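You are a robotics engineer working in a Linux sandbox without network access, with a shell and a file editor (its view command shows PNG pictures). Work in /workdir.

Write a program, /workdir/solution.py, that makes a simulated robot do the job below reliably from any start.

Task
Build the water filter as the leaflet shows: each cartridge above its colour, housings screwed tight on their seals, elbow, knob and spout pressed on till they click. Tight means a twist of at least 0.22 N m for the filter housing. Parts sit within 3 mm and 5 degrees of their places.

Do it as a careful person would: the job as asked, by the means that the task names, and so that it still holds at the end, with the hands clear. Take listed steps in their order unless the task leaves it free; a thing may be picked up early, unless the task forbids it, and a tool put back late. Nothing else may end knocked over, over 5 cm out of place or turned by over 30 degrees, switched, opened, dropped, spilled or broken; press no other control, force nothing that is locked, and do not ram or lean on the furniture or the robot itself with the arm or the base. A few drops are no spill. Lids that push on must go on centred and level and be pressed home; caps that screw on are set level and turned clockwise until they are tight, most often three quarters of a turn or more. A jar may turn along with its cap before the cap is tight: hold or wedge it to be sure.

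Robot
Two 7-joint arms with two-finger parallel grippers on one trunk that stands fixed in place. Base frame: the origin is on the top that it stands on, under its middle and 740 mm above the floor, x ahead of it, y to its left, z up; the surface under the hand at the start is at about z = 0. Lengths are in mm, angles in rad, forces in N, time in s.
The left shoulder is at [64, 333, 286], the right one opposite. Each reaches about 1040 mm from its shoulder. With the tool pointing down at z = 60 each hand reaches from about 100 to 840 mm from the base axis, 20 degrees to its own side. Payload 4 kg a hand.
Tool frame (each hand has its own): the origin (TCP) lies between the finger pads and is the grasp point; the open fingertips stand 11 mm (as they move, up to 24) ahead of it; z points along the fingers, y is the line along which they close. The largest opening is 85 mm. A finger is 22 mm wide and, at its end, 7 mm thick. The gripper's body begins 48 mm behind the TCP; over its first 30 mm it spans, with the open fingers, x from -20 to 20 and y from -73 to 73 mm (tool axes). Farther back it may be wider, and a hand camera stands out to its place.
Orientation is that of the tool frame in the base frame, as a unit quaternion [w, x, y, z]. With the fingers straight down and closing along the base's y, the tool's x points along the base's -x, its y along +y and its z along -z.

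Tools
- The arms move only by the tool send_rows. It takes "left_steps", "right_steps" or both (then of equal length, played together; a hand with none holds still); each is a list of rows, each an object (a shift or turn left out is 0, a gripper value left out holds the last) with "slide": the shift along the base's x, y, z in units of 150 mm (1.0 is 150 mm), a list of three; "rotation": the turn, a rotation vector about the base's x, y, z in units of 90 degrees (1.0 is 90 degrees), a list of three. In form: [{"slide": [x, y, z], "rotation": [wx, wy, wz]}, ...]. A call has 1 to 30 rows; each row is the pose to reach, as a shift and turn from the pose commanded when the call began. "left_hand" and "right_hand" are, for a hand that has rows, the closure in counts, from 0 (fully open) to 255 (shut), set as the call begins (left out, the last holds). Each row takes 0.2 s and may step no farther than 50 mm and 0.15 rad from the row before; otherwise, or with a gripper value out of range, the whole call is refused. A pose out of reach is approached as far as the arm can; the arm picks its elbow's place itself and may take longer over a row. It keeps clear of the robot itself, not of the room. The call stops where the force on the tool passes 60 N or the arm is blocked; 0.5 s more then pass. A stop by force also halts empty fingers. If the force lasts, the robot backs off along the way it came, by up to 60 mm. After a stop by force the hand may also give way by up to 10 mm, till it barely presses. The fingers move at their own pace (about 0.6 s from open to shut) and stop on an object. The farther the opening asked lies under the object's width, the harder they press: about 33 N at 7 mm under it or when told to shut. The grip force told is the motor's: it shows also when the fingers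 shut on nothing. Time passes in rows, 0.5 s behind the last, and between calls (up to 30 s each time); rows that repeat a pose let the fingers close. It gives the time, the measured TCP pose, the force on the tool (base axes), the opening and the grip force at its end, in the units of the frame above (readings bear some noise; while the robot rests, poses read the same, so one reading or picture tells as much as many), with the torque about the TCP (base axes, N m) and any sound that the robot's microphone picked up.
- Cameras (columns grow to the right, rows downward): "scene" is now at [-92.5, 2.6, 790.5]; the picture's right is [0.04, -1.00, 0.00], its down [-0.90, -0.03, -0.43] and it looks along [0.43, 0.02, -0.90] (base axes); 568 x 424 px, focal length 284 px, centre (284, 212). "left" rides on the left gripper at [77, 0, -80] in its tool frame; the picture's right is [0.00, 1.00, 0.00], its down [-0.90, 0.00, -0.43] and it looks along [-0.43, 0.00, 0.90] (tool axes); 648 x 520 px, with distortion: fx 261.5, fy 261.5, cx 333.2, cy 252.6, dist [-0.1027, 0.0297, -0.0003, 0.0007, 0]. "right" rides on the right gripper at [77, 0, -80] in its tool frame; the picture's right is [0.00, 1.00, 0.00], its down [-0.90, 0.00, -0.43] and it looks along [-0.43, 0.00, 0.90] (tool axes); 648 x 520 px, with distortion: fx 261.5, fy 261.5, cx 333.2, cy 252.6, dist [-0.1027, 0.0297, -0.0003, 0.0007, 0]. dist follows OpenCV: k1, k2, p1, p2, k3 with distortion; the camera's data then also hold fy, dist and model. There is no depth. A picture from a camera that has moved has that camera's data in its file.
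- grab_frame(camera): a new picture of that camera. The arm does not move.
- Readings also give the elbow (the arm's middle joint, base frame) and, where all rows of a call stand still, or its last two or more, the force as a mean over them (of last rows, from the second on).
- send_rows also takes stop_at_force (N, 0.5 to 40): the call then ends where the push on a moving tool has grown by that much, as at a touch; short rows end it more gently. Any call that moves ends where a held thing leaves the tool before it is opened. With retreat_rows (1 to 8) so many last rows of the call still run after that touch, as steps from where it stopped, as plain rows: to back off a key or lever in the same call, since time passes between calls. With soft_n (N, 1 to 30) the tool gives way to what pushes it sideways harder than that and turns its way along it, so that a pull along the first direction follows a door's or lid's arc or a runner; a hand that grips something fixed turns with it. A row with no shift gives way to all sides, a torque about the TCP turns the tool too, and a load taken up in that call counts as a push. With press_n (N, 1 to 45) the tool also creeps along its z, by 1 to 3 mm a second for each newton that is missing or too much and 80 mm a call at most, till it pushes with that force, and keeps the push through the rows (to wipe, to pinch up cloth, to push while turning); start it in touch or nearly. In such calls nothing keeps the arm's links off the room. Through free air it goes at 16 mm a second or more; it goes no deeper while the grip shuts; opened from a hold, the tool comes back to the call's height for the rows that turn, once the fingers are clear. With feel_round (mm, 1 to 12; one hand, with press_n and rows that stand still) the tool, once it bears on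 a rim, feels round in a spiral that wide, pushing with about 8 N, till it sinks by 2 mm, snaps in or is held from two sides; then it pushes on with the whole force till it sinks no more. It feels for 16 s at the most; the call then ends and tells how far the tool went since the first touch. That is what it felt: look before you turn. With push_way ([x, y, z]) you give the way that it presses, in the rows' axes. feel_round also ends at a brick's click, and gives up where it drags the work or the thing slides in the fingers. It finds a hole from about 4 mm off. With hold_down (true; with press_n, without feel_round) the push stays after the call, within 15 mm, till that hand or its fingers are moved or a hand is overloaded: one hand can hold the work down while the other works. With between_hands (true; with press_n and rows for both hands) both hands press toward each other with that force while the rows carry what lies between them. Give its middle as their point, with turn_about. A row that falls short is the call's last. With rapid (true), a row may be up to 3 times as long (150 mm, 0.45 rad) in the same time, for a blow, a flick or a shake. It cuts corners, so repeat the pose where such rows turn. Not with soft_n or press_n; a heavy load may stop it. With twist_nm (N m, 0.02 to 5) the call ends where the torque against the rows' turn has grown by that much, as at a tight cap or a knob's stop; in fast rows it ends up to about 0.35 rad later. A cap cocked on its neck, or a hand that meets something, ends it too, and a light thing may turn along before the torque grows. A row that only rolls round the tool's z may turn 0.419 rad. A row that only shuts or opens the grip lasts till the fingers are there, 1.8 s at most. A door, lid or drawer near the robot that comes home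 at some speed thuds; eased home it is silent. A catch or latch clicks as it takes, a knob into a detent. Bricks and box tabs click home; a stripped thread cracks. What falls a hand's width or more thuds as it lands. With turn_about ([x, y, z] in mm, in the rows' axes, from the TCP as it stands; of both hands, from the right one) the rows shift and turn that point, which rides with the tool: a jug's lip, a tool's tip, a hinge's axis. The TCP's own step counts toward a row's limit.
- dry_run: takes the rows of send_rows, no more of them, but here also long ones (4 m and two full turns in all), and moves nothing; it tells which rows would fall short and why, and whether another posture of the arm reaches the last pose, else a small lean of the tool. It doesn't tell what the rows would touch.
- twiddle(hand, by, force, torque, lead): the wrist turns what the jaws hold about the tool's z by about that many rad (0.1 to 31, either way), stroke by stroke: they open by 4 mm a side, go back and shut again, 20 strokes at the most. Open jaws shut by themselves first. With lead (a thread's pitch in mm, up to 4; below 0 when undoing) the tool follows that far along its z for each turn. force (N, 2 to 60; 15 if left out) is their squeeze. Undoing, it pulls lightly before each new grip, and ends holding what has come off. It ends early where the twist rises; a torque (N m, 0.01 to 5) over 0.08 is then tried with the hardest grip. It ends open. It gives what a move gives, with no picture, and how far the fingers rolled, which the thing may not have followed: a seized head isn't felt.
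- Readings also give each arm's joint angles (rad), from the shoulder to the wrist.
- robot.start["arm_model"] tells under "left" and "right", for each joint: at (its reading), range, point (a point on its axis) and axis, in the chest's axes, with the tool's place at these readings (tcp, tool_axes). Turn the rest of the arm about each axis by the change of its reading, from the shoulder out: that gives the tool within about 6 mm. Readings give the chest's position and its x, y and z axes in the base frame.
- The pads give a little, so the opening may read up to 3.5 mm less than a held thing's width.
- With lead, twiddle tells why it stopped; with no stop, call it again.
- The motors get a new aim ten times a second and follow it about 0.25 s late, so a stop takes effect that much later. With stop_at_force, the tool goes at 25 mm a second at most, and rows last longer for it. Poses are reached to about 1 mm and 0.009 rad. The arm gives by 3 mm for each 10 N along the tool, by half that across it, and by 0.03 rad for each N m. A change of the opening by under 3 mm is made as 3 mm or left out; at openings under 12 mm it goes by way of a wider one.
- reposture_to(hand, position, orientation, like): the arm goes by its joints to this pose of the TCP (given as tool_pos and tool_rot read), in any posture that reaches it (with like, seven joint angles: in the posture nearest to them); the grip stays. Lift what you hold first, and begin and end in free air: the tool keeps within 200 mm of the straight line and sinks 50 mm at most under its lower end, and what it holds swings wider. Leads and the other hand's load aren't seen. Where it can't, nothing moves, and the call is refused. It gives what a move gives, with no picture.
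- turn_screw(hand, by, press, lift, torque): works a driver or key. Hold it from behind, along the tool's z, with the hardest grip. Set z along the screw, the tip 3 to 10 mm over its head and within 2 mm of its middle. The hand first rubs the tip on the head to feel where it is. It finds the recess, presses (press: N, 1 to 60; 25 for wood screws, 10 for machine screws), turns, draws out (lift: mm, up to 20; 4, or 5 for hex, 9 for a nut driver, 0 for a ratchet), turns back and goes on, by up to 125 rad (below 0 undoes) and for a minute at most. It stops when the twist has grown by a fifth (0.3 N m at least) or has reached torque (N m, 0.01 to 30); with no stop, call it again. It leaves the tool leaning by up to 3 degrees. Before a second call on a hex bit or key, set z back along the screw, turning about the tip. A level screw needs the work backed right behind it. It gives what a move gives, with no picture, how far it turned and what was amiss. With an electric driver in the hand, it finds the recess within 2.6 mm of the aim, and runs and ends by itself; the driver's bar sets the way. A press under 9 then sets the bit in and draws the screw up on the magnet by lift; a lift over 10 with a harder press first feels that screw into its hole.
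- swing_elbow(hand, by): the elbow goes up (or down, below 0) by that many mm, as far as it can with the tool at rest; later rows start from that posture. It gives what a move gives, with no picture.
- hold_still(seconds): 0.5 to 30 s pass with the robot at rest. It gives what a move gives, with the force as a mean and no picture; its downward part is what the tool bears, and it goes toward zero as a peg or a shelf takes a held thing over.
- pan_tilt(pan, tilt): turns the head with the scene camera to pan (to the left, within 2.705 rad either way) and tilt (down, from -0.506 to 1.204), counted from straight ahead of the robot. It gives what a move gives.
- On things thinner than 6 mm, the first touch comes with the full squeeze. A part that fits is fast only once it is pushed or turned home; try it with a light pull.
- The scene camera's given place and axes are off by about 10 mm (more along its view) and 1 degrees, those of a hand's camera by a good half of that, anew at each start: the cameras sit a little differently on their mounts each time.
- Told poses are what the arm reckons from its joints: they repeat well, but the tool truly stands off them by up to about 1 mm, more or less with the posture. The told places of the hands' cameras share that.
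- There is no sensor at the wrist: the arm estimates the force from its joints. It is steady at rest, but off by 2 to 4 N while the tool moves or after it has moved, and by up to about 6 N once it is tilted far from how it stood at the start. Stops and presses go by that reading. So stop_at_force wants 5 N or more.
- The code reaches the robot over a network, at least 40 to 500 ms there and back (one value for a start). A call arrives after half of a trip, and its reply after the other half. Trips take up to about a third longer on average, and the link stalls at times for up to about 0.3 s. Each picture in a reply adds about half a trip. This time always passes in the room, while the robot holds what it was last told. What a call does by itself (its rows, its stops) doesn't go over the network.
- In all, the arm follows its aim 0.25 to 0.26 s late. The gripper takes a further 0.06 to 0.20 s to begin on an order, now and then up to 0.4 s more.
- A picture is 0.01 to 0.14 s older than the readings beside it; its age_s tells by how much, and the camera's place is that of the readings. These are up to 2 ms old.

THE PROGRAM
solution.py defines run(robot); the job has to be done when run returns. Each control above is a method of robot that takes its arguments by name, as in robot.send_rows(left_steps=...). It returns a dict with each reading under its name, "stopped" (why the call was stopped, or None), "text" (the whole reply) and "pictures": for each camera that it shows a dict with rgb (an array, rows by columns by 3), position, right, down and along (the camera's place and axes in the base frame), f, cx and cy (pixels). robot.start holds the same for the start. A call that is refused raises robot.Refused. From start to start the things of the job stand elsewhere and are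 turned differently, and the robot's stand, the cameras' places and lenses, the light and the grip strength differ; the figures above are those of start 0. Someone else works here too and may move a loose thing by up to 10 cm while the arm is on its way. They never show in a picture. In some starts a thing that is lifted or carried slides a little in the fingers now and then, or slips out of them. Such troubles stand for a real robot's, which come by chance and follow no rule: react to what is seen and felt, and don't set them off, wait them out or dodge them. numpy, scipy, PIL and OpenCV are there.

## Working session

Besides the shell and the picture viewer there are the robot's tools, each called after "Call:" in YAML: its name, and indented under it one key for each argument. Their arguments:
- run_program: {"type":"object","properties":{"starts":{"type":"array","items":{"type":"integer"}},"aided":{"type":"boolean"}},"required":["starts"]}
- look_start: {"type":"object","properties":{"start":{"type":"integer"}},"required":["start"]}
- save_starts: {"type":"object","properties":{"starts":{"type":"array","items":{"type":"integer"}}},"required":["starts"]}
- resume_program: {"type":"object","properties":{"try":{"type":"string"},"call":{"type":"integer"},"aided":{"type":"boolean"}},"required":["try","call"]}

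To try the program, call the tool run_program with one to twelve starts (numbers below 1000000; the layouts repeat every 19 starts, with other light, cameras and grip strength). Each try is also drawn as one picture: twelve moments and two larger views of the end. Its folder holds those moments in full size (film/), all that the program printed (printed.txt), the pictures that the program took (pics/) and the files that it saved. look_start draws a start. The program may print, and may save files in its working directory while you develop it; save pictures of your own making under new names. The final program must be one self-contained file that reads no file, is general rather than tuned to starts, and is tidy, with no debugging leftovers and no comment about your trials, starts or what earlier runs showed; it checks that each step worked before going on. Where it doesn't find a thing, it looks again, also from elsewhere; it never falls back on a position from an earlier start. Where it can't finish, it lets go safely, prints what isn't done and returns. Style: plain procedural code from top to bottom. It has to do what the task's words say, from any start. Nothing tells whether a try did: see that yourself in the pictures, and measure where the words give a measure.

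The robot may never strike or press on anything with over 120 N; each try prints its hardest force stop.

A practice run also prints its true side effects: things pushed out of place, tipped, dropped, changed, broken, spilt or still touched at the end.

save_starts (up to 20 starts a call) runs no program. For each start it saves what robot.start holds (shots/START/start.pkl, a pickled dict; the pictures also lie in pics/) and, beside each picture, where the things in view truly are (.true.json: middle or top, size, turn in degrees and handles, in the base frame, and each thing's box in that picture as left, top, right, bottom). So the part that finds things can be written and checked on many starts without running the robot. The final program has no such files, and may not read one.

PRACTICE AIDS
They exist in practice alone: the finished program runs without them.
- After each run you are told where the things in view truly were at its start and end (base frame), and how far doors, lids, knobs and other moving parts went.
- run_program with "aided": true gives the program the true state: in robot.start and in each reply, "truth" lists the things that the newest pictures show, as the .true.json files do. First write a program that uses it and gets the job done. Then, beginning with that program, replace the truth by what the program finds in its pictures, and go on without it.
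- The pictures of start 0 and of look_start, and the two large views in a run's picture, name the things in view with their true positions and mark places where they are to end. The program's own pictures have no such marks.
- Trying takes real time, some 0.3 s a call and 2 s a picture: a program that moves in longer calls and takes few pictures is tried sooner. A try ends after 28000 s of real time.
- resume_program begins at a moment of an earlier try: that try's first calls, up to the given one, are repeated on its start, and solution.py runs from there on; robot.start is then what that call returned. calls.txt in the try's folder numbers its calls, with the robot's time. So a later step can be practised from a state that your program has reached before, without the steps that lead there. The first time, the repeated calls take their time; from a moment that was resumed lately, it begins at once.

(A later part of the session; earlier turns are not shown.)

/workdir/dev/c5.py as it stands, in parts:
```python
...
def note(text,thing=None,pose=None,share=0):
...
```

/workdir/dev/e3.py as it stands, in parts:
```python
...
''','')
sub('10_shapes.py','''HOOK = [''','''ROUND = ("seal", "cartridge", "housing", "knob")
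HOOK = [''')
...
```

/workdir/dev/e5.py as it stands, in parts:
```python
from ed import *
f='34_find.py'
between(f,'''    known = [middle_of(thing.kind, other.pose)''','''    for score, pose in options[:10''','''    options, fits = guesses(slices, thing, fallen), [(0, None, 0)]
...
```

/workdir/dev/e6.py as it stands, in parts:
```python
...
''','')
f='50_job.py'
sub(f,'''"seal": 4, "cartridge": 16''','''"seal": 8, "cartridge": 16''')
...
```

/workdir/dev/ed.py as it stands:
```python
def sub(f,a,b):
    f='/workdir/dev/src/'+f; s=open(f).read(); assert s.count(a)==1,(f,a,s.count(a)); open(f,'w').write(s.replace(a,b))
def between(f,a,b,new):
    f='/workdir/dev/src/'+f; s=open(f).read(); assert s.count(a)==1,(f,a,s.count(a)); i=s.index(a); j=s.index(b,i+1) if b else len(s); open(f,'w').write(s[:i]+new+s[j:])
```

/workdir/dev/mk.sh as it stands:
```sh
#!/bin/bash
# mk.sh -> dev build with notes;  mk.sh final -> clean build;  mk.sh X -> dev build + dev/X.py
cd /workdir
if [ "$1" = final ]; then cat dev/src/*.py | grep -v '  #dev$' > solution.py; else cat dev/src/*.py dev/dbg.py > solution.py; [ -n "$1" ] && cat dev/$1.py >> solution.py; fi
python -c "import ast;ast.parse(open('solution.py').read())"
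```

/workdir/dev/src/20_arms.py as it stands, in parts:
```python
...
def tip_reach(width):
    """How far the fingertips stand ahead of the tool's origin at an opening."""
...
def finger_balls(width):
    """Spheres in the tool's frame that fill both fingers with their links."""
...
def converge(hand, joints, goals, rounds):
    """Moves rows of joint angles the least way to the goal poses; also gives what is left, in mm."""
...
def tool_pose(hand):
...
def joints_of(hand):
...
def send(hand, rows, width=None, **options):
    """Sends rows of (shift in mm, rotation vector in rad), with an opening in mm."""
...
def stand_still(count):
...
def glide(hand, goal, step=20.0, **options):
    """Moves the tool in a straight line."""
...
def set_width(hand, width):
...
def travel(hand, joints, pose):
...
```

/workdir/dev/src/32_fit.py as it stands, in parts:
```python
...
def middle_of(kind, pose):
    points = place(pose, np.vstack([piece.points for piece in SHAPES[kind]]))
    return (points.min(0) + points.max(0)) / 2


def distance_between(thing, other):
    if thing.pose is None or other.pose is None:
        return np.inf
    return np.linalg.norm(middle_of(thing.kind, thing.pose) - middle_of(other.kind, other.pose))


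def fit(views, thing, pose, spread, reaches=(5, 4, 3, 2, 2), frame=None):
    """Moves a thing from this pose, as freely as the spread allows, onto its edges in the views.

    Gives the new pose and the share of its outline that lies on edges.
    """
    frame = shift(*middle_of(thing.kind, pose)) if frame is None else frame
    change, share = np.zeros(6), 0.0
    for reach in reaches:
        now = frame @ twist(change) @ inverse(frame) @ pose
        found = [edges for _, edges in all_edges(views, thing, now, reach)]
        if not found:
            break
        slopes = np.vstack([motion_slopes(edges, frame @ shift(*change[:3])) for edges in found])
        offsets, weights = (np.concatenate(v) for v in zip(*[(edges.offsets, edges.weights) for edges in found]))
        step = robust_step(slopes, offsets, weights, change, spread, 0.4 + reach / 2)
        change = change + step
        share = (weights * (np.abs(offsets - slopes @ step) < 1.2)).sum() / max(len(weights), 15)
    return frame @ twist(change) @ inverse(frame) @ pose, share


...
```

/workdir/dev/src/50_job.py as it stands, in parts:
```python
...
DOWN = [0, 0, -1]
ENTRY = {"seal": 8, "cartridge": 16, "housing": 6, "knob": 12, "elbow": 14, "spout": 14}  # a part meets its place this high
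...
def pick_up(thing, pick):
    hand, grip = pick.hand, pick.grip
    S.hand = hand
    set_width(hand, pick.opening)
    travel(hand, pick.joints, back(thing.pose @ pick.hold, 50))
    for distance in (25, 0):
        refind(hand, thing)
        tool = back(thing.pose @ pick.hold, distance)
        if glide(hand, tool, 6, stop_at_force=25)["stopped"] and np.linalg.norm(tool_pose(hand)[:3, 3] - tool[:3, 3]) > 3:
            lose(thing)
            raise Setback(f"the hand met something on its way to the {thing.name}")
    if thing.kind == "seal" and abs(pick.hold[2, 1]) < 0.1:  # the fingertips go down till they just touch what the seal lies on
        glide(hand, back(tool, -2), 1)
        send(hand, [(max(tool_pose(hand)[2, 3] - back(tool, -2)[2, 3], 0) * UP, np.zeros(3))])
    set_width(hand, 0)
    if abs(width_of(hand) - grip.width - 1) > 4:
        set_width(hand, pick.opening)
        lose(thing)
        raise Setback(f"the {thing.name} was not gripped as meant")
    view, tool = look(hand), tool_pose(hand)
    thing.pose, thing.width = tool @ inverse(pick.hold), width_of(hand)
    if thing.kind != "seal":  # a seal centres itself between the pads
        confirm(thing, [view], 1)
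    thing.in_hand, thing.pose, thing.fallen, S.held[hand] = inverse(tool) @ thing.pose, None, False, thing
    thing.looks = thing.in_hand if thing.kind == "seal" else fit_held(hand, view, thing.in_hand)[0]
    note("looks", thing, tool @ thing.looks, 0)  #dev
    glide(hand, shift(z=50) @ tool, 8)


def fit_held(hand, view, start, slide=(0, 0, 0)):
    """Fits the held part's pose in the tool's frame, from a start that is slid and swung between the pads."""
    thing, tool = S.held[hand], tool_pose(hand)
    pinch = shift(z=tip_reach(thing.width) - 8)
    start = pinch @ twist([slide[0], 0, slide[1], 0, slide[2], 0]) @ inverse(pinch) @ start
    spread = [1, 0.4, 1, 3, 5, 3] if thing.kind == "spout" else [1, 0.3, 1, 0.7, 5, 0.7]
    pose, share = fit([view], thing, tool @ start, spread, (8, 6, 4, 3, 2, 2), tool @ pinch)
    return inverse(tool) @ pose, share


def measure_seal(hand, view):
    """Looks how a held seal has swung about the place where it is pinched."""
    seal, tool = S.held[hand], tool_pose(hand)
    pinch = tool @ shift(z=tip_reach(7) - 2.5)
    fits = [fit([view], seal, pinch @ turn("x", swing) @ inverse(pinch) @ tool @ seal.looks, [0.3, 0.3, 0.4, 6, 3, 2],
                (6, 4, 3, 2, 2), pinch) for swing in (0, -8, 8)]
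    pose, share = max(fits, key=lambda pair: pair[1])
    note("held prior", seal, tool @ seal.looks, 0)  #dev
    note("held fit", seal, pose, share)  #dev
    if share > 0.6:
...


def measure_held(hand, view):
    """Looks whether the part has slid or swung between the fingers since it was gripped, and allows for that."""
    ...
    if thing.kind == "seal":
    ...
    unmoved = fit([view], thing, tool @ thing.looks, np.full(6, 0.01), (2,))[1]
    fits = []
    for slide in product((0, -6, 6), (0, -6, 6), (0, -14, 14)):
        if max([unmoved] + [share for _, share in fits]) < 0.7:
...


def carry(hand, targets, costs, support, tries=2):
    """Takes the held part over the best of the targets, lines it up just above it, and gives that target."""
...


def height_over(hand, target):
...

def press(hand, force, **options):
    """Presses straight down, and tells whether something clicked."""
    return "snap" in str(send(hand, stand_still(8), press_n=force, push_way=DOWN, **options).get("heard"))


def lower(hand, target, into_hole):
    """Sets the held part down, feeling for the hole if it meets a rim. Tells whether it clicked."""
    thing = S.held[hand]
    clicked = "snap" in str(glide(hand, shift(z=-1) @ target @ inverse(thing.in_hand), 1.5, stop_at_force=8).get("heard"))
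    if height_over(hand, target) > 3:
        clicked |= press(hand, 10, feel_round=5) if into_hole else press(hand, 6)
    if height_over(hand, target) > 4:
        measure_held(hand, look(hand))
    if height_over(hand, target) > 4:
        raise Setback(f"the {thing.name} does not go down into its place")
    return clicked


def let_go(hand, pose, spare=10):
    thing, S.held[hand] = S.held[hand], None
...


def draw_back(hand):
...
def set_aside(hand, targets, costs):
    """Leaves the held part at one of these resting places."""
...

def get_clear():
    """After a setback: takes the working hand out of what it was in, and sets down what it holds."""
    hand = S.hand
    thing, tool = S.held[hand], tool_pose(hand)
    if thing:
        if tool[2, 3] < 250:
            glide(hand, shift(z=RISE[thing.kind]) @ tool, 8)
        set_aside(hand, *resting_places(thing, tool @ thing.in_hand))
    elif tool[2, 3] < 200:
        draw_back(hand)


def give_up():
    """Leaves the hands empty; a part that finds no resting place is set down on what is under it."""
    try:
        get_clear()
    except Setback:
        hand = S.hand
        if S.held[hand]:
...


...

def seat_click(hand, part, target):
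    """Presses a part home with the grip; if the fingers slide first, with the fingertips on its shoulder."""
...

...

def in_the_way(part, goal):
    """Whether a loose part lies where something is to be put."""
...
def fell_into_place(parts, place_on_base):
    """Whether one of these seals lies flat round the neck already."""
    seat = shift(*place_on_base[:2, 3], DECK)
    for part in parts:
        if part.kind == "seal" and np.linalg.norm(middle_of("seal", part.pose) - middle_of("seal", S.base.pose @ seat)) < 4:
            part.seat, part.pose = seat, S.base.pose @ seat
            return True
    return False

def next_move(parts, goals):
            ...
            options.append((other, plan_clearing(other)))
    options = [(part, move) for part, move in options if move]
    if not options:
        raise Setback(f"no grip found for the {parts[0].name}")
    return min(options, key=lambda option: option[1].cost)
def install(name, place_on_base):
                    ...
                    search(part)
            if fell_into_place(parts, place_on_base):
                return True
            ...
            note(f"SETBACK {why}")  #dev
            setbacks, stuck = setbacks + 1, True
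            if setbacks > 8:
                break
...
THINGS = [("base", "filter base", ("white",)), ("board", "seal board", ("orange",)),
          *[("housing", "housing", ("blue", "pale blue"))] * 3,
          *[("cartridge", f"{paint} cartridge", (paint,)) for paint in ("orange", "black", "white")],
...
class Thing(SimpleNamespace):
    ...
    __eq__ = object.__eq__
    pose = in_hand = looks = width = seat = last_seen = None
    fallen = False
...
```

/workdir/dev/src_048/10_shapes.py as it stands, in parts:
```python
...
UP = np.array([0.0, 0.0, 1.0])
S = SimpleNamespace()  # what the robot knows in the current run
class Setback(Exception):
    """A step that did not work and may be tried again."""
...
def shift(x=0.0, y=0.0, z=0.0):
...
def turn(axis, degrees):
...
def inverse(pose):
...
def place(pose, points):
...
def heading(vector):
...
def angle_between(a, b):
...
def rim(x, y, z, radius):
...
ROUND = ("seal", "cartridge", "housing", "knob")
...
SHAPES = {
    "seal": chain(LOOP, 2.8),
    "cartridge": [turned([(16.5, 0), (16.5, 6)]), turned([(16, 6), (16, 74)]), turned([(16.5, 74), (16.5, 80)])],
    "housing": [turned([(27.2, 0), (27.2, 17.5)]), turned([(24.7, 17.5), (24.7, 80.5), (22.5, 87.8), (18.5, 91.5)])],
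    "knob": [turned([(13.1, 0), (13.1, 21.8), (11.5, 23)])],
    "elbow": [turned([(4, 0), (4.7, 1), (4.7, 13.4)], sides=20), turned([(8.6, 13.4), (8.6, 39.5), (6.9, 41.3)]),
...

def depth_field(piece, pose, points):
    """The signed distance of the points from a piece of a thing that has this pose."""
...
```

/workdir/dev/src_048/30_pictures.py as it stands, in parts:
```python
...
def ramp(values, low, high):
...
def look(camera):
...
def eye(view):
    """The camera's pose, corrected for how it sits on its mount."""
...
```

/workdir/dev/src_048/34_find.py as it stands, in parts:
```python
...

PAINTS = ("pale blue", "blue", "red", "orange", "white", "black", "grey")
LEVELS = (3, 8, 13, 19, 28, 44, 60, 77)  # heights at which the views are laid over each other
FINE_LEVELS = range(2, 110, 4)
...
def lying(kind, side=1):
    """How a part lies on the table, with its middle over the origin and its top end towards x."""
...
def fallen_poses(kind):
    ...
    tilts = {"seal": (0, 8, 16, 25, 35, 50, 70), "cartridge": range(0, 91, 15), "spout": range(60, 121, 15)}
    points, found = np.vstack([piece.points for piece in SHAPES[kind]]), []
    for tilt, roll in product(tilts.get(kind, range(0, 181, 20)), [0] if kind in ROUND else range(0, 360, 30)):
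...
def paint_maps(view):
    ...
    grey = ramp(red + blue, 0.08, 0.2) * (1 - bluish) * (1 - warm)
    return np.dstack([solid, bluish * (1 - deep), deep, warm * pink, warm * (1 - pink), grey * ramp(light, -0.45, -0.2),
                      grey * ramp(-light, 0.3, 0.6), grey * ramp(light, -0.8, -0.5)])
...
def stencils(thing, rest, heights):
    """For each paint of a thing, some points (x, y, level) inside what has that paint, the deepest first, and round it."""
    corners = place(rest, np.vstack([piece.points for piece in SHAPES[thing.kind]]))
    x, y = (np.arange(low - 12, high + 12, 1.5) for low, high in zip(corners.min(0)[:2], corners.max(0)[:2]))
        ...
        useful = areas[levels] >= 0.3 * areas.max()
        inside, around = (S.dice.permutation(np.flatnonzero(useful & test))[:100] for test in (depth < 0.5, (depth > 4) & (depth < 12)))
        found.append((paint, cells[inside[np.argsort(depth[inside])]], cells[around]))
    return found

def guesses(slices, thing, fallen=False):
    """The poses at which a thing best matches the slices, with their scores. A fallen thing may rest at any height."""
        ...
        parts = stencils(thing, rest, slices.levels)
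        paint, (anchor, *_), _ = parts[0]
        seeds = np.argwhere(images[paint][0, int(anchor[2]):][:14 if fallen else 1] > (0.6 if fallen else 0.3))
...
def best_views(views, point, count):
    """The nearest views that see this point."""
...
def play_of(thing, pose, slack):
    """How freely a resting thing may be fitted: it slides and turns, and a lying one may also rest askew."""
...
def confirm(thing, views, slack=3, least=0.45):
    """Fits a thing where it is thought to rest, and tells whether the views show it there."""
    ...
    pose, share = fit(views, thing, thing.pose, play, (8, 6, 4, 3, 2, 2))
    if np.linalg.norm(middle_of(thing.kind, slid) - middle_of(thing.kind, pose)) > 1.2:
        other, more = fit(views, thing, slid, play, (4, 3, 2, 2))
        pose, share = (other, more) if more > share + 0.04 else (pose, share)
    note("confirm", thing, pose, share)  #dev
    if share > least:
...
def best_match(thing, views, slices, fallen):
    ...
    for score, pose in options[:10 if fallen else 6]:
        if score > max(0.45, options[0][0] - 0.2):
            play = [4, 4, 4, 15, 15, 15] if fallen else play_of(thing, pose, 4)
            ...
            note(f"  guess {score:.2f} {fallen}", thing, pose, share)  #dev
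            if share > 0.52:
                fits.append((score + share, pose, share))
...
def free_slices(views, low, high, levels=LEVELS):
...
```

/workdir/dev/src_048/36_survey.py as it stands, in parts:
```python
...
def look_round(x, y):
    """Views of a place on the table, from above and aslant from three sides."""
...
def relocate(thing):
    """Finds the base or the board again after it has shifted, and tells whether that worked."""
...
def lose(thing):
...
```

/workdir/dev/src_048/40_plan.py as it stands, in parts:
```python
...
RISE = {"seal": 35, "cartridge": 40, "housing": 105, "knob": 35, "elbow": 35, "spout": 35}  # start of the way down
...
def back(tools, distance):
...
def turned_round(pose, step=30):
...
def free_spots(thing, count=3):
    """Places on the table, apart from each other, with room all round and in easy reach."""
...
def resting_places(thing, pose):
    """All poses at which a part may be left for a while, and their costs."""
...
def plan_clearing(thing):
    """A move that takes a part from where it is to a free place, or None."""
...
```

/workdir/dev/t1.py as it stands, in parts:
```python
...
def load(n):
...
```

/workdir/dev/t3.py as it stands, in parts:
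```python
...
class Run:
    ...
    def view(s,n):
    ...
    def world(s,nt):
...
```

View /tmp/a.png

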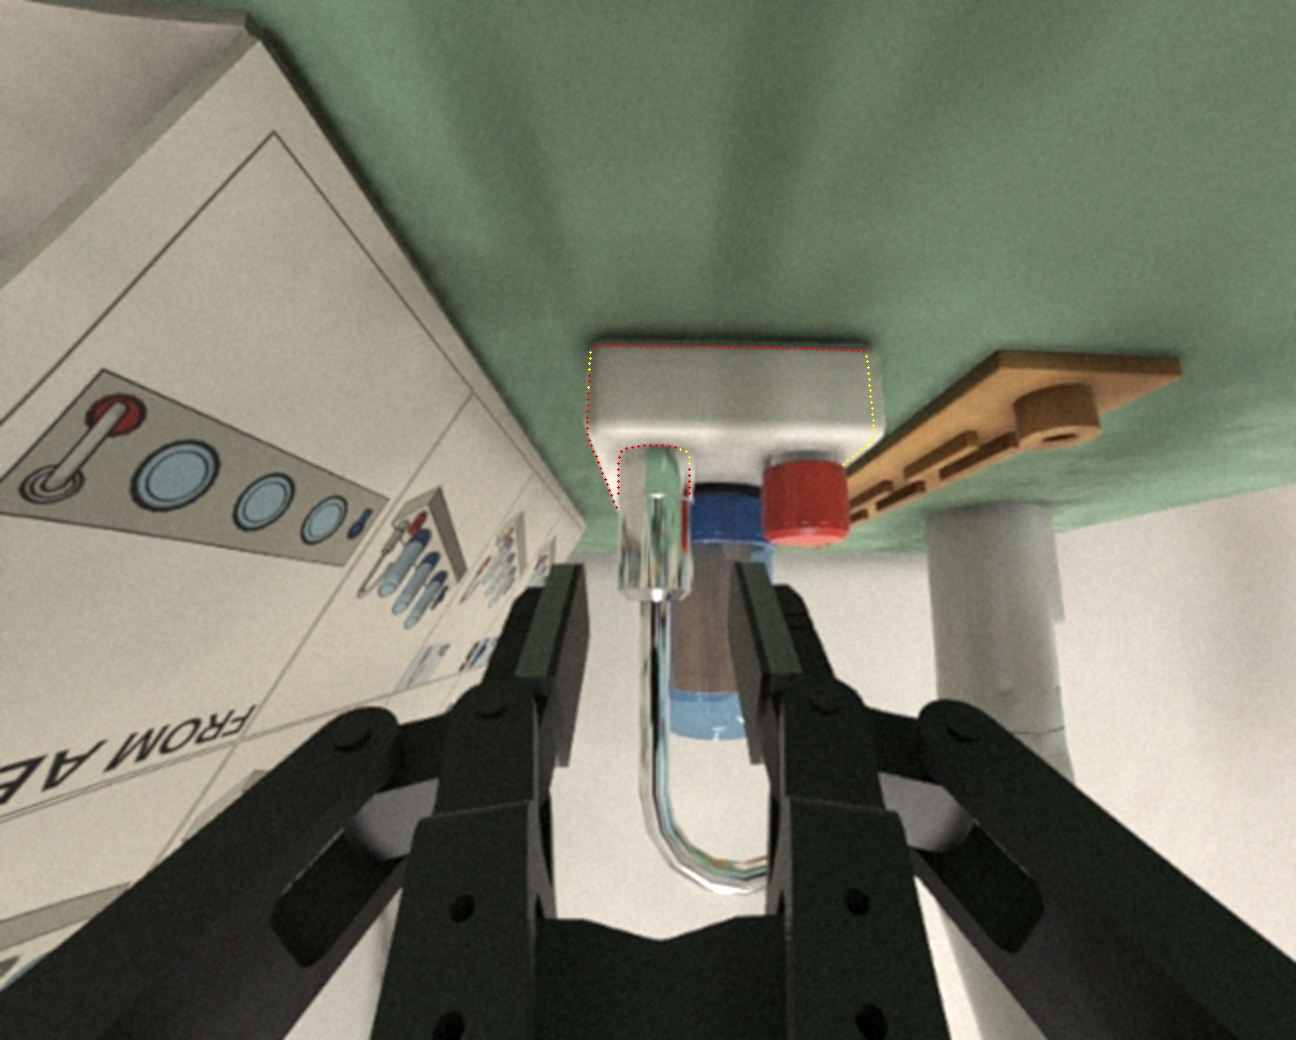

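```bash
cd /workdir/dev; cat > /tmp/e.py <<'E'
from ed import *
between('34_find.py','    if np.linalg.norm(middle_of(thing.kind, slid)','    note("confirm"','''    if apart(thing.kind, slid, pose) > 1.2:
        other, more = fit(views, thing, slid, play, (4, 3, 2, 2))
        farther = apart(thing.kind, other, thing.pose) - apart(thing.kind, pose, thing.pose)
        pose, share = (other, more) if more > share + 0.04 + 0.012 * farther else (pose, share)
''')
between('32_fit.py','def distance_between','def fit(','''def apart(kind, pose, other):
    """How far a thing's middle at one pose lies from its middle at another."""
    return np.linalg.norm(middle_of(kind, pose) - middle_of(kind, other))


def distance_between(thing, other):
    if thing.pose is None or other.pose is None:
        return np.inf
    return np.linalg.norm(middle_of(thing.kind, thing.pose) - middle_of(other.kind, other.pose))


''')
# --- held parts
between('50_job.py','def fit_held','def measure_seal','''def fit_held(hand, view, start, slip=(0, 0, 0), swing=0.5):
    """Fits the held part's pose in the tool's frame, from a start that has slipped between the pads: along x and z,
    and about y. Also gives the share of its outline that fits, less a toll for how far it has slipped."""
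    thing, tool = S.held[hand], tool_pose(hand)
    pinch = shift(z=tip_reach(thing.width) - 8)
    slipped = pinch @ shift(slip[0], 0, slip[1]) @ turn("y", slip[2]) @ inverse(pinch) @ start
    pose, share = fit([view], thing, tool @ slipped, [1, 0.3, 1, 0.3, swing, 0.3], (6, 4, 3, 2, 2), tool @ pinch)
    change = inverse(tool @ pinch) @ pose @ inverse(thing.looks) @ pinch
    toll = 0.01 * np.linalg.norm(change[:3, 3]) + min(0.02 * angle_between(change[:3, 2], UP), 0.2)
    return inverse(tool) @ pose, share - toll


''')
between('50_job.py','    fits = []\n    for slide in product','def carry','''    fits = [fit_held(hand, view, thing.looks)]
    if max(unmoved, fits[0][1]) < 0.8:
        slips = [(x, z, 0) for x in (0, -6, 6) for z in (0, -6, 6)][1:] + [(0, 0, a) for a in (-6, 6, -12, 12, -20, 20)]
        fits += [fit_held(hand, view, thing.looks, slip) for slip in slips]
        fits.append(fit_held(hand, view, max(fits, key=lambda pair: pair[1])[0], swing=5))
    looks, share = max(fits, key=lambda pair: pair[1])
    note(f"held {len(fits)} prior", thing, tool @ thing.in_hand, unmoved)  #dev
    if share > max(unmoved + 0.1, 0.3):
        thing.in_hand, thing.looks = looks @ inverse(thing.looks) @ thing.in_hand, looks
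        view.held = [(thing, tool @ looks)]
        note("SLID", thing, tool @ thing.in_hand, share)  #dev


''')
sub('50_job.py','''    thing.in_hand, thing.pose, thing.fallen, S.held[hand] = inverse(tool) @ thing.pose, None, False, thing
    thing.looks = thing.in_hand if thing.kind == "seal" else fit_held(hand, view, thing.in_hand)[0]
''','''    thing.in_hand = thing.looks = inverse(tool) @ thing.pose
    thing.pose, thing.fallen, thing.taken_at, S.held[hand], S.clicked = None, False, tool, thing, False
    if thing.kind != "seal":
        thing.looks = fit_held(hand, view, thing.in_hand)[0]
''')
sub('50_job.py','pose = in_hand = looks = width = seat = last_seen = None','pose = in_hand = looks = taken_at = width = seat = last_seen = None')
# --- lowering
between('50_job.py','def press(','def let_go','''def press(hand, force, **options):
    send(hand, stand_still(8), press_n=force, push_way=DOWN, **options)


def lower(hand, target, into_hole):
    """Sets the held part down, feeling for the hole if it meets a rim."""
    thing = S.held[hand]
    glide(hand, shift(z=-1) @ target @ inverse(thing.in_hand), 1.5, stop_at_force=8)
    if height_over(hand, target) > 1.5 and not S.clicked:
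        press(hand, 6)
    if into_hole and height_over(hand, target) > ENTRY[thing.kind] / 2 and not S.clicked:
        press(hand, 10, feel_round=5)
    if height_over(hand, target) > 8 and not S.clicked:
        measure_held(hand, look(hand))
        if height_over(hand, target) > 8:
            raise Setback(f"the {thing.name} does not go down into its place")


''')
between('50_job.py','def get_clear','def give_up','''def get_clear():
    """After a setback: takes the working hand out of what it was in, and sets down what it holds."""
    hand = S.hand
    thing, tool = S.held[hand], tool_pose(hand)
    if thing:
        if tool[2, 3] < 250:
            glide(hand, shift(z=RISE[thing.kind]) @ tool, 8)
        targets, costs = resting_places(thing, tool @ thing.in_hand)
        as_taken = shift(*-thing.taken_at[:3, 3]) @ thing.taken_at
        points = np.vstack([place(thing.in_hand, points_of(thing.kind)), finger_balls(thing.width + 9)[:, :3]])
        as_taken[2, 3] = -place(as_taken, points)[:, 2].min()
        spares = [turned @ as_taken @ thing.in_hand for spot in free_spots(thing) for turned in turned_round(spot, 45)]
        set_aside(hand, targets + spares, np.r_[costs, np.full(len(spares), 25)])
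    elif tool[2, 3] < 200:
        draw_back(hand)


''')
sub('10_shapes.py','def depth_field','''@cache
def points_of(kind):
    return np.vstack([piece.points for piece in SHAPES[kind]])


def depth_field''')
sub('32_fit.py','place(pose, np.vstack([piece.points for piece in SHAPES[kind]]))','place(pose, points_of(kind))')
sub('34_find.py','points, found = np.vstack([piece.points for piece in SHAPES[kind]]), []','points, found = points_of(kind), []')
sub('34_find.py','place(rest, np.vstack([piece.points for piece in SHAPES[thing.kind]]))','place(rest, points_of(thing.kind))')
between('50_job.py','def seat_click','def in_the_way','''def press_till_click(hand, forces):
    for force in forces:
        if not S.clicked:
            press(hand, force)


def press_home(hand, part, target):
    """Presses a part home with the grip, and lets go; if the fingers slide first, presses with their tips on its shoulder."""
    press_till_click(hand, (16, 22, 28))
    tool = tool_pose(hand)
    let_go(hand, shift(z=-1) @ target)
    draw_back(hand)
    if not S.clicked:
        if part.kind == "spout":
            tool = shift(z=38) @ target @ inverse(part.in_hand)
            glide(hand, back(tool, 50))
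            glide(hand, tool, 8)
            set_width(hand, 13)
        else:
            top = target @ shift(z=points_of(part.kind)[:, 2].max())
            set_width(hand, 0)
            glide(hand, shift(*(top[:3, 3] - tool[:3, 3] - (tip_reach(0) + 4) * tool[:3, 2])) @ tool, 8)
        press_till_click(hand, (20, 30, 40))
        glide(hand, shift(z=6) @ tool_pose(hand), 3)
        set_width(hand, 35)
        draw_back(hand)
    if not S.clicked:
        raise Setback(f"the {part.name} did not click")


def turn_of(part):
    """By how many degrees a pressed-on part is seen to be turned from the way in which it should point."""
    views = look_round(*part.pose[:2, 3])
    confirm(S.base, views, 1.5)
    fits = [fit(views, part, part.pose @ turn("z", angle), [0.5, 0.5, 0.5, 0.3, 0.3, 10], (4, 3, 2, 2), part.pose)
            for angle in (0, -8, 8, -16, 16)]
    pose, share = max(fits, key=lambda pair: pair[1])
    note("turn", part, pose, share)  #dev
    return heading((inverse(part.pose) @ pose)[:3, 0]) * (share > 0.45)


def seat_click(hand, part, target):
    """Presses a part on till it clicks. If it then points the wrong way, turns it about its stem and presses it home again."""
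    lower(hand, target, True)
    joints = joints_of(hand)
    press_home(hand, part, target)
    part.seat = inverse(S.base.pose) @ part.pose
    for _ in range(0 if part.kind in ROUND else 3):
        angle = turn_of(part)
        if abs(angle) < 3:
            break
        tool = part.pose @ turn("z", angle) @ inverse(part.in_hand)
        set_width(hand, part.width + 10)
        travel(hand, converge(hand, joints[None], back(tool, 50), 6)[0][0], back(tool, 50))
        glide(hand, tool, 6, stop_at_force=25)
        set_width(hand, 0)
        glide(hand, part.pose @ turn("z", -1.5 * np.sign(angle)) @ inverse(part.in_hand), 1)
        S.held[hand] = part
        press_home(hand, part, shift(z=1) @ part.pose)


SEATING = {"seal": seat_seal, "cartridge": seat_cartridge, "housing": seat_housing,
           "knob": seat_click, "elbow": seat_click, "spout": seat_click}


def check_seated(hand, part):
    """Looks whether the base has shifted and, for a part that was not felt to go fast, whether it sits in its place."""
    part.seat, views = inverse(S.base.pose) @ part.pose, [look(hand)]
    if not confirm(S.base, views, 1.5):
        relocate(S.base)
    note("seated", part, part.pose, 0)  #dev
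    if part.kind != "cartridge":
        return
    for again in (False, True):
        views = look_round(*part.pose[:2, 3]) if again else views
        pose, share = fit(views, part, part.pose, [1, 1, 1, 1.5, 1.5, 5], (6, 4, 3, 2, 2))
        if share > 0.35 and apart(part.kind, pose, part.pose) < 4:
            return
    lose(part)
    raise Setback(f"the {part.name} is not seen in its place")


''')
sub('50_job.py','np.linalg.norm(middle_of("seal", part.pose) - middle_of("seal", S.base.pose @ seat)) < 4','apart("seal", part.pose, S.base.pose @ seat) < 4')
sub('50_job.py','''    options = [(part, move) for part, move in options if move]
''','''    options = [(part, move) for part, move in options if move] or [(parts[0], plan_clearing(parts[0]))]
''')
sub('50_job.py','''    if not options:
        raise Setback(f"no grip''','''    if not options[0][1]:
        raise Setback(f"no grip''')
E
PYTHONPATH=. python /tmp/e.py; ./mk.sh; grep -n "turned\b" src/*.py | head -20
```

```text
src/10_shapes.py:76:def turned(profile, pose=np.eye(4), sides=40):
src/10_shapes.py:77:    """A convex piece turned from (radius, height) pairs: its hull points and a cylinder round it."""
src/10_shapes.py:87:    return turned([(radius, 0), (radius, np.linalg.norm(b - a))], frame_along(a, b - a), sides)
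src/10_shapes.py:91:    return turned([(radius, 0)], shift(x, y, z))
src/10_shapes.py:116:    "cartridge": [turned([(16.5, 0), (16.5, 6)]), turned([(16, 6), (16, 74)]), turned([(16.5, 74), (16.5, 80)])],
src/10_shapes.py:117:    "housing": [turned([(27.2, 0), (27.2, 17.5)]), turned([(24.7, 17.5), (24.7, 80.5), (22.5, 87.8), (18.5, 91.5)])],
src/10_shapes.py:118:    "knob": [turned([(13.1, 0), (13.1, 21.8), (11.5, 23)])],
src/10_shapes.py:119:    "elbow": [turned([(4, 0), (4.7, 1), (4.7, 13.4)], sides=20), turned([(8.6, 13.4), (8.6, 39.5), (6.9, 41.3)]),
src/10_shapes.py:121:    "spout": [turned([(3.8, 0), (4.5, 1), (4.5, 14)], sides=20), turned([(11.4, 14), (11.4, 41), (5, 45)]),
src/40_plan.py:164:        upright = [[turned] for stand in stands for turned in turned_round(stand, 45)
src/40_plan.py:166:    flat = [turned @ lying(thing.kind, 1 if pose[2, 1] * lying(thing.kind)[2, 1] > -0.5 else -1)
src/40_plan.py:167:            for spot in spots for turned in turned_round(spot, 45)]
src/40_plan.py:190:    S.furniture = furniture + [turned([(27.2, DECK), (27.2, 131)], S.base.pose @ shift(y=y)) for y in NECKS]
src/50_job.py:177:        spares = [turned @ as_taken @ thing.in_hand for spot in free_spots(thing) for turned in turned_round(spot, 45)]
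src/50_job.py:315:    """By how many degrees a pressed-on part is seen to be turned from the way in which it should point."""
```

```bash
cd /workdir/dev; cat > /tmp/e.py <<'E'
from ed import *
sub('34_find.py','PAINTS = ("pale blue", "blue",','PAINTS = ("bluish", "blue",')
sub('50_job.py','("blue", "pale blue")','("blue", "bluish")')
sub('34_find.py','np.dstack([solid, bluish * (1 - deep), deep,','np.dstack([solid, ramp(blue - red, 0.1, 0.22), deep,')
sub('34_find.py','paint, (anchor, *_), _ = parts[0]','paint, (anchor, *_), _ = parts[-1]')
sub('34_find.py','''        inside, around = (S.dice.permutation(np.flatnonzero(useful & test))[:100] for test in (depth < 0.5, (depth > 4) & (depth < 12)))
''','''        inside, around = (S.dice.permutation(np.flatnonzero(useful & test))[:100]
                          for test in (depth < 0.5, (depths.min(0) > 4) & (depth < 12)))
''')
sub('34_find.py','if score > max(0.45, options[0][0] - 0.2):','if score > max(0.3, options[0][0] - 0.2):')
sub('34_find.py','if share > 0.52:','if share > (0.52 if score > 0.45 else 0.7):')
sub('50_job.py','''            if fell_into_place(parts, place_on_base):''','''            if any(part.seat is not None for part in parts) or fell_into_place(parts, place_on_base):''')
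sub('50_job.py','''            setbacks, stuck = setbacks + 1, True
''','''            for part in parts:
                if part.seat is not None and not S.clicked:
                    lose(part)
            setbacks, stuck = setbacks + 1, True
''')
E
PYTHONPATH=. python /tmp/e.py; ./mk.sh; cat > /tmp/v1.py <<'E'
exec(open('/workdir/dev/t3.py').read())
R_=Run('048_start1')
for P in ((528,535,547,553),):
  nt=[n for n in R_.notes if n['n']==P[-1]][0]; R_.world(nt)
  V=[R_.view(p) for p in P]
  th=[t for t in S.things if t.name=='housing' and t.pose is None][0]
  spot=np.array([415.,331])
  sl=free_slices(V,spot-200,spot+200,FINE_LEVELS)
  for s,p in guesses(sl,th)[:6]: print(s,middle_of('housing',p),p[2,2],fit(V,th,p,play_of(th,p,4))[1])
  for s,p in guesses(sl,th,True)[:4]: print('F',s,middle_of('housing',p),p[2,2])
E
python /tmp/v1.py; ls ../runs | tail -60 | tr '\n' ' '
```

```text
0.45276961341733113 [355.7  369.2   45.75] 1.0 0.7399568
0.37375600449740887 [356.73 370.8   27.41] -0.02966624408511076 0.12761152
0.3388831907650456 [352.02 374.16  27.41] -0.02966624408511076 0.11870227
0.2529829549603164 [361.85 382.68  27.41] -0.02966624408511076 0.11192673
0.19952417653985322 [333.7  381.2   45.75] 1.0 0.071886174
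0.18334670702461153 [373.7  351.2   45.75] 1.0 0.07855269
F 0.4807065576314926 [358.2  368.2   49.75] 1.0
F 0.4358814596198499 [352.13 373.14  50.81] 0.9396926207859083
F 0.43341352534480393 [352.55 367.2   47.47] 0.5000000000000002
F 0.41669117756100604 [362.7  368.7   65.75] -1.0
032_start7 033_start0 034_start0 035_start0 035_start19 036_start0 037_start0 038_start0 039_start0 040_start0 041_start0 041_start19 041_start38 041_start57 042_start3 042_start38 042_start4 042_start5 042_start6 042_start7 043_start19 043_start38 043_start57 044_start38 044_start57 045_start19 045_start57 046_start10 046_start11 046_start12 046_start13 046_start14 046_start15 046_start17 046_start18 046_start3 046_start6 046_start8 046_start9 047_start10 047_start11 047_start12 047_start13 047_start15 047_start3 047_start8 047_start9 048_start0 048_start1 048_start10 048_start11 048_start12 048_start13 048_start14 048_start15 048_start16 048_start2 048_start3 048_start9 049_start16 
```

```bash
cd /workdir/dev; (python a2.py 048_start{0,1,2,3,9,10,11,12,13} > /tmp/o1.txt 2>&1 &  python a2.py 048_start{14,15,16} 042_start{4,5,7} 046_start{6,8,17,18} > /tmp/o2.txt 2>&1; wait); cat /tmp/o1.txt /tmp/o2.txt
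```

```text
048_start0 40 ['filter base [-1.  -0.2  0. ]', 'white cartridge [-1.4  1.4  0. ]', 'knob [-2.2  1.2 -0.5]', 'elbow [0.2 1.7 0.8]', 'spout [-2.   0.4  0. ]']
048_start1 36 ['filter base [-0.1  0.  -0. ]', 'spout [-2.5 -0.3  0.1]']
048_start2 37 ['filter base [-0.1 -0.1 -0. ]']
048_start3 41 ['filter base [ 0. -0. -0.]']
048_start9 44 ['filter base [ 0.   0.8 -0. ]', 'elbow [0.2 2.4 1. ]']
048_start10 39 ['filter base [-0.5  0.7 -0. ]', 'elbow [-0.5  1.7  1.1]']
048_start11 43 ['filter base [ 0.1  0.5 -0. ]', 'spout [-1.4  0.5  3. ]']
048_start12 40 ['filter base [-0.1  0.2 -0. ]']
048_start13 33 ['filter base [0.6 0.2 0. ]']
048_start14 41 ['filter base [-0.2 -1.  -0. ]', 'seal board [ 0.  -1.8  0. ]', 'orange cartridge [ 0.3 -2.   0. ]', 'knob [-0.1 -3.2 -0.5]', 'spout [-1.  -2.5  2.3]']
048_start15 41 ['filter base [-0.7  0.  -0. ]']
048_start16 40 ['filter base [-0.4  0.5 -0. ]', 'spout [-0.6  3.4  3.4]']
042_start4 45 ['filter base [-1.  -0.7 -0. ]', 'white cartridge [-0.9 -2.   0. ]', 'spout [-1.9 -3.4  3.6]']
042_start5 45 ['filter base [-0.1  0.2 -0. ]']
042_start7 46 ['filter base [-1.2 -0.8 -0. ]', 'housing [-1.5 -1.4  0.3]', 'housing [-1.8 -1.2  0.3]', 'housing [-2.1 -1.2  0.3]', 'black cartridge [-1.7 -1.3  0. ]', 'spout [-0.6 -1.9 -0.3]']
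046_start6 47 ['filter base [-0.4 -0.6 -0. ]']
046_start8 40 ['filter base [-0.  -0.2 -0. ]', 'elbow [-0.3 -1.5  1.3]', 'spout [-0.7  1.4  2.6]']
046_start17 46 ['filter base [ 0.8 -0.6 -0. ]', 'black cartridge [ 1.1 -1.4  0. ]', 'knob [ 0.5 -1.7 -0.5]', 'spout [-1.4 -0.  -3.5]']
046_start18 34 ['filter base [-0.3  0.8 -0. ]', 'spout [-1.3  1.6 -0.2]']
```

```bash
cd /workdir/dev; cat > c12.py <<'E'
exec(open('t3.py').read())
def sp(name):
    r=Run(name); k=int(name.split("start")[1])%19; W=pickle.load(open(f'worlds/{k}.pkl','rb'))
    V=[r.view(i) for i in r.pics[:16]]; V=[v for v in V if v.camera!='scene'][:12]
    tr=[t for v in V for t in v.truth if t['name']=='swivel spout'][0]
    r.world(dict(world=W['world'],held={})); t=S.things[-1]; p=t.pose; t.pose=None
    m=lambda p:(p@shift(22.5,0,65))[:3,3]
    side=1 if p[2,1]*lying('spout')[2,1]>0 else -1
    flat=shift(*middle_of('spout',p)[:2])@turn('z',heading(p[:3,2]))@lying('spout',side); flat=shift(*(m(p)-m(flat))[:2])@flat
    vs=best_views(V,m(p),5); s=f"{name} true z {tr['centre'][2]} tilt {tr['tilt']}"
    for lab,q,play in (('now',p,play_of(t,p,4)),('flat',flat,play_of(t,p,4)),('free',flat,[4,4,3,4,4,16]),('free2',p,[4,4,3,4,4,16])):
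        q,sh=fit(vs,t,q,play,(6,5,4,3,2,2)); s+=f" | {lab} {sh:.2f} {(m(q)-tr['centre']).round(1)} {angle_between(q[:3,2],UP):.0f}"
    print(s,flush=True)
for n in sys.argv[1:]: sp(n)
E
(python c12.py 048_start{0,1,2,3,9,10,11,12,13} > /tmp/o1.txt 2>&1 &  python c12.py 048_start{14,15,16} 042_start{4,5,7} 046_start{6,8,17,18} > /tmp/o2.txt 2>&1; wait); cat /tmp/o1.txt /tmp/o2.txt
```

```text
048_start0 true z 9.0 tilt 94 | now 0.52 [-2.4  0.3 -0. ] 95 | flat 0.53 [-2.2  0.4 -0. ] 95 | free 0.54 [-2.2  0.3 -0.4] 95 | free2 0.56 [-2.6  0.5 -1.2] 95
048_start1 true z 9.0 tilt 94 | now 0.54 [-4.1 -1.   0.4] 93 | flat 0.53 [-4.2 -1.   0. ] 94 | free 0.59 [-3.3 -1.   0.9] 96 | free2 0.59 [-3.2 -1.   0.8] 97
048_start2 true z 9.0 tilt 94 | now 0.61 [-0.6 -0.7  0.1] 95 | flat 0.61 [-0.6 -0.6 -0. ] 95 | free 0.59 [-0.9  0.1  2.6] 93 | free2 0.59 [-0.9  0.1  2.7] 93
048_start3 true z 9.0 tilt 94 | now 0.63 [-0.8  0.8  1.1] 94 | flat 0.63 [-0.9  0.6  0.8] 94 | free 0.64 [-1.5  0.5 -0. ] 94 | free2 0.65 [-1.3  0.9  0.3] 94
048_start9 true z 9.0 tilt 94 | now 0.61 [-1.1  0.8  0.3] 92 | flat 0.62 [-0.8  1.1  0.1] 92 | free 0.62 [-1.   1.   0.5] 92 | free2 0.61 [-1.1  0.8  0.6] 91
048_start10 true z 9.0 tilt 94 | now 0.65 [-0.4  1.4 -0.7] 95 | flat 0.65 [-0.4  1.4 -0.5] 95 | free 0.64 [-0.4  1.4 -1.1] 95 | free2 0.64 [-0.4  1.4 -1.1] 95
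048_start11 true z 9.0 tilt 94 | now 0.54 [-2.2  0.9  2.9] 91 | flat 0.52 [ 1.1  1.6 -0.4] 96 | free 0.52 [ 0.1  0.9 -3.6] 95 | free2 0.54 [ 0.3  1.  -3.8] 94
048_start12 true z 9.0 tilt 94 | now 0.64 [0.1 0.  0.2] 92 | flat 0.61 [ 0.3 -0.1 -0. ] 93 | free 0.67 [-0.1  0.3  1.3] 92 | free2 0.66 [-0.1  0.2  1.2] 92
048_start13 true z 9.0 tilt 94 | now 0.58 [-0.3 -0.8  0.1] 94 | flat 0.58 [-0.3 -0.8  0. ] 94 | free 0.58 [-0.3 -0.7  0.2] 93 | free2 0.58 [-0.3 -0.6  0.2] 93
048_start14 true z 9.0 tilt 94 | now 0.58 [-1.  -2.3  1.7] 91 | flat 0.64 [-0.3 -2.1 -0.2] 94 | free 0.63 [-0.3 -2.  -0.1] 95 | free2 0.64 [-0.6 -2.2 -0.1] 94
048_start15 true z 9.0 tilt 94 | now 0.63 [-0.4  0.2 -0.4] 94 | flat 0.63 [-0.5  0.2 -0.3] 94 | free 0.62 [-0.1 -0.  -1.2] 95 | free2 0.61 [-0.1  0.  -1.3] 95
048_start16 true z 9.0 tilt 94 | now 0.59 [-0.2  3.1  3.5] 94 | flat 0.59 [ 0.1  2.1 -0.1] 95 | free 0.61 [-0.4  2.1 -1.5] 95 | free2 0.56 [0.6 2.  1.4] 93
042_start4 true z 12.0 tilt 89 | now 0.64 [-2.5 -2.8  3.5] 89 | flat 0.64 [-1.8 -2.8 -3.4] 94 | free 0.69 [-1.3 -1.7 -3.7] 92 | free2 0.62 [-2.4 -2.4  1.3] 90
042_start5 true z 9.0 tilt 94 | now 0.63 [-0.1  0.1  0.5] 95 | flat 0.63 [-0.1  0.1  0.3] 95 | free 0.63 [-0.1  0.1  0.7] 95 | free2 0.64 [-0.   0.2  0.7] 95
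042_start7 true z 9.0 tilt 94 | now 0.63 [-0.7 -2.2 -0.6] 92 | flat 0.61 [-0.7 -2.  -0.4] 93 | free 0.60 [-0.8 -2.2 -1.2] 92 | free2 0.61 [-0.7 -2.2 -1.1] 91
046_start6 true z 9.0 tilt 94 | now 0.65 [ 1.  -1.3 -0.9] 95 | flat 0.63 [ 1.  -1.2 -0.6] 95 | free 0.66 [ 1.  -1.4 -1.2] 95 | free2 0.66 [ 1.  -1.4 -1.2] 95
046_start8 true z 9.0 tilt 94 | now 0.61 [-0.3  1.6  2.1] 94 | flat 0.65 [-0.2  1.2 -0.1] 94 | free 0.64 [-0.4  0.4 -1.7] 92 | free2 0.59 [-0.3 -0.9 -1.7] 93
046_start17 true z 12.0 tilt 96 | now 0.59 [-1.4 -0.1 -3.7] 95 | flat 0.60 [-1.6  0.1 -3.4] 94 | free 0.62 [-0.8 -1.  -6. ] 96 | free2 0.61 [-0.7 -1.  -6.1] 96
046_start18 true z 9.0 tilt 94 | now 0.59 [-1.   1.3 -0.4] 94 | flat 0.60 [-0.9  1.2 -0.3] 94 | free 0.59 [-0.8  0.8 -0.8] 95 | free2 0.59 [-0.8  0.8 -0.9] 95
```

```bash
cd /workdir/dev; cat > /tmp/e.py <<'E'
from ed import *
between('34_find.py','''        rests = [lying(kind, side) for side in (1, -1)]''','''    return [(np.eye(4), [0]), (lying''','''        return [(lying(kind, side), range(0, 360, 6)) for side in (1, -1)]
''')
E
PYTHONPATH=. python /tmp/e.py; grep -h 'guess.*spout' ../runs/04[678]_start*/dbg.txt | awk '{for(i=1;i<=NF;i++) if($i=="err") split($(i+1),e,","); d=sqrt(e[1]^2+e[2]^2); if(d>8) print $5,$6,$8,d}' | sort -k3 -r | head -12
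```

```text
0.64 False 0.73 46.0652
0.66 False 0.61 44.4235
0.65 False 0.58 8.41724
0.62 False 0.52 44.2037
0.89 True 0.48 40.6897
0.62 False 0.47 44.8716
0.72 False 0.46 45.087
0.68 False 0.46 44.7903
0.64 False 0.45 43.4788
0.68 False 0.40 807.147
0.67 False 0.40 45.4591
0.72 False 0.36 767.851
```

```bash
cd /workdir/dev; ./mk.sh
```

```text
(no output)
```

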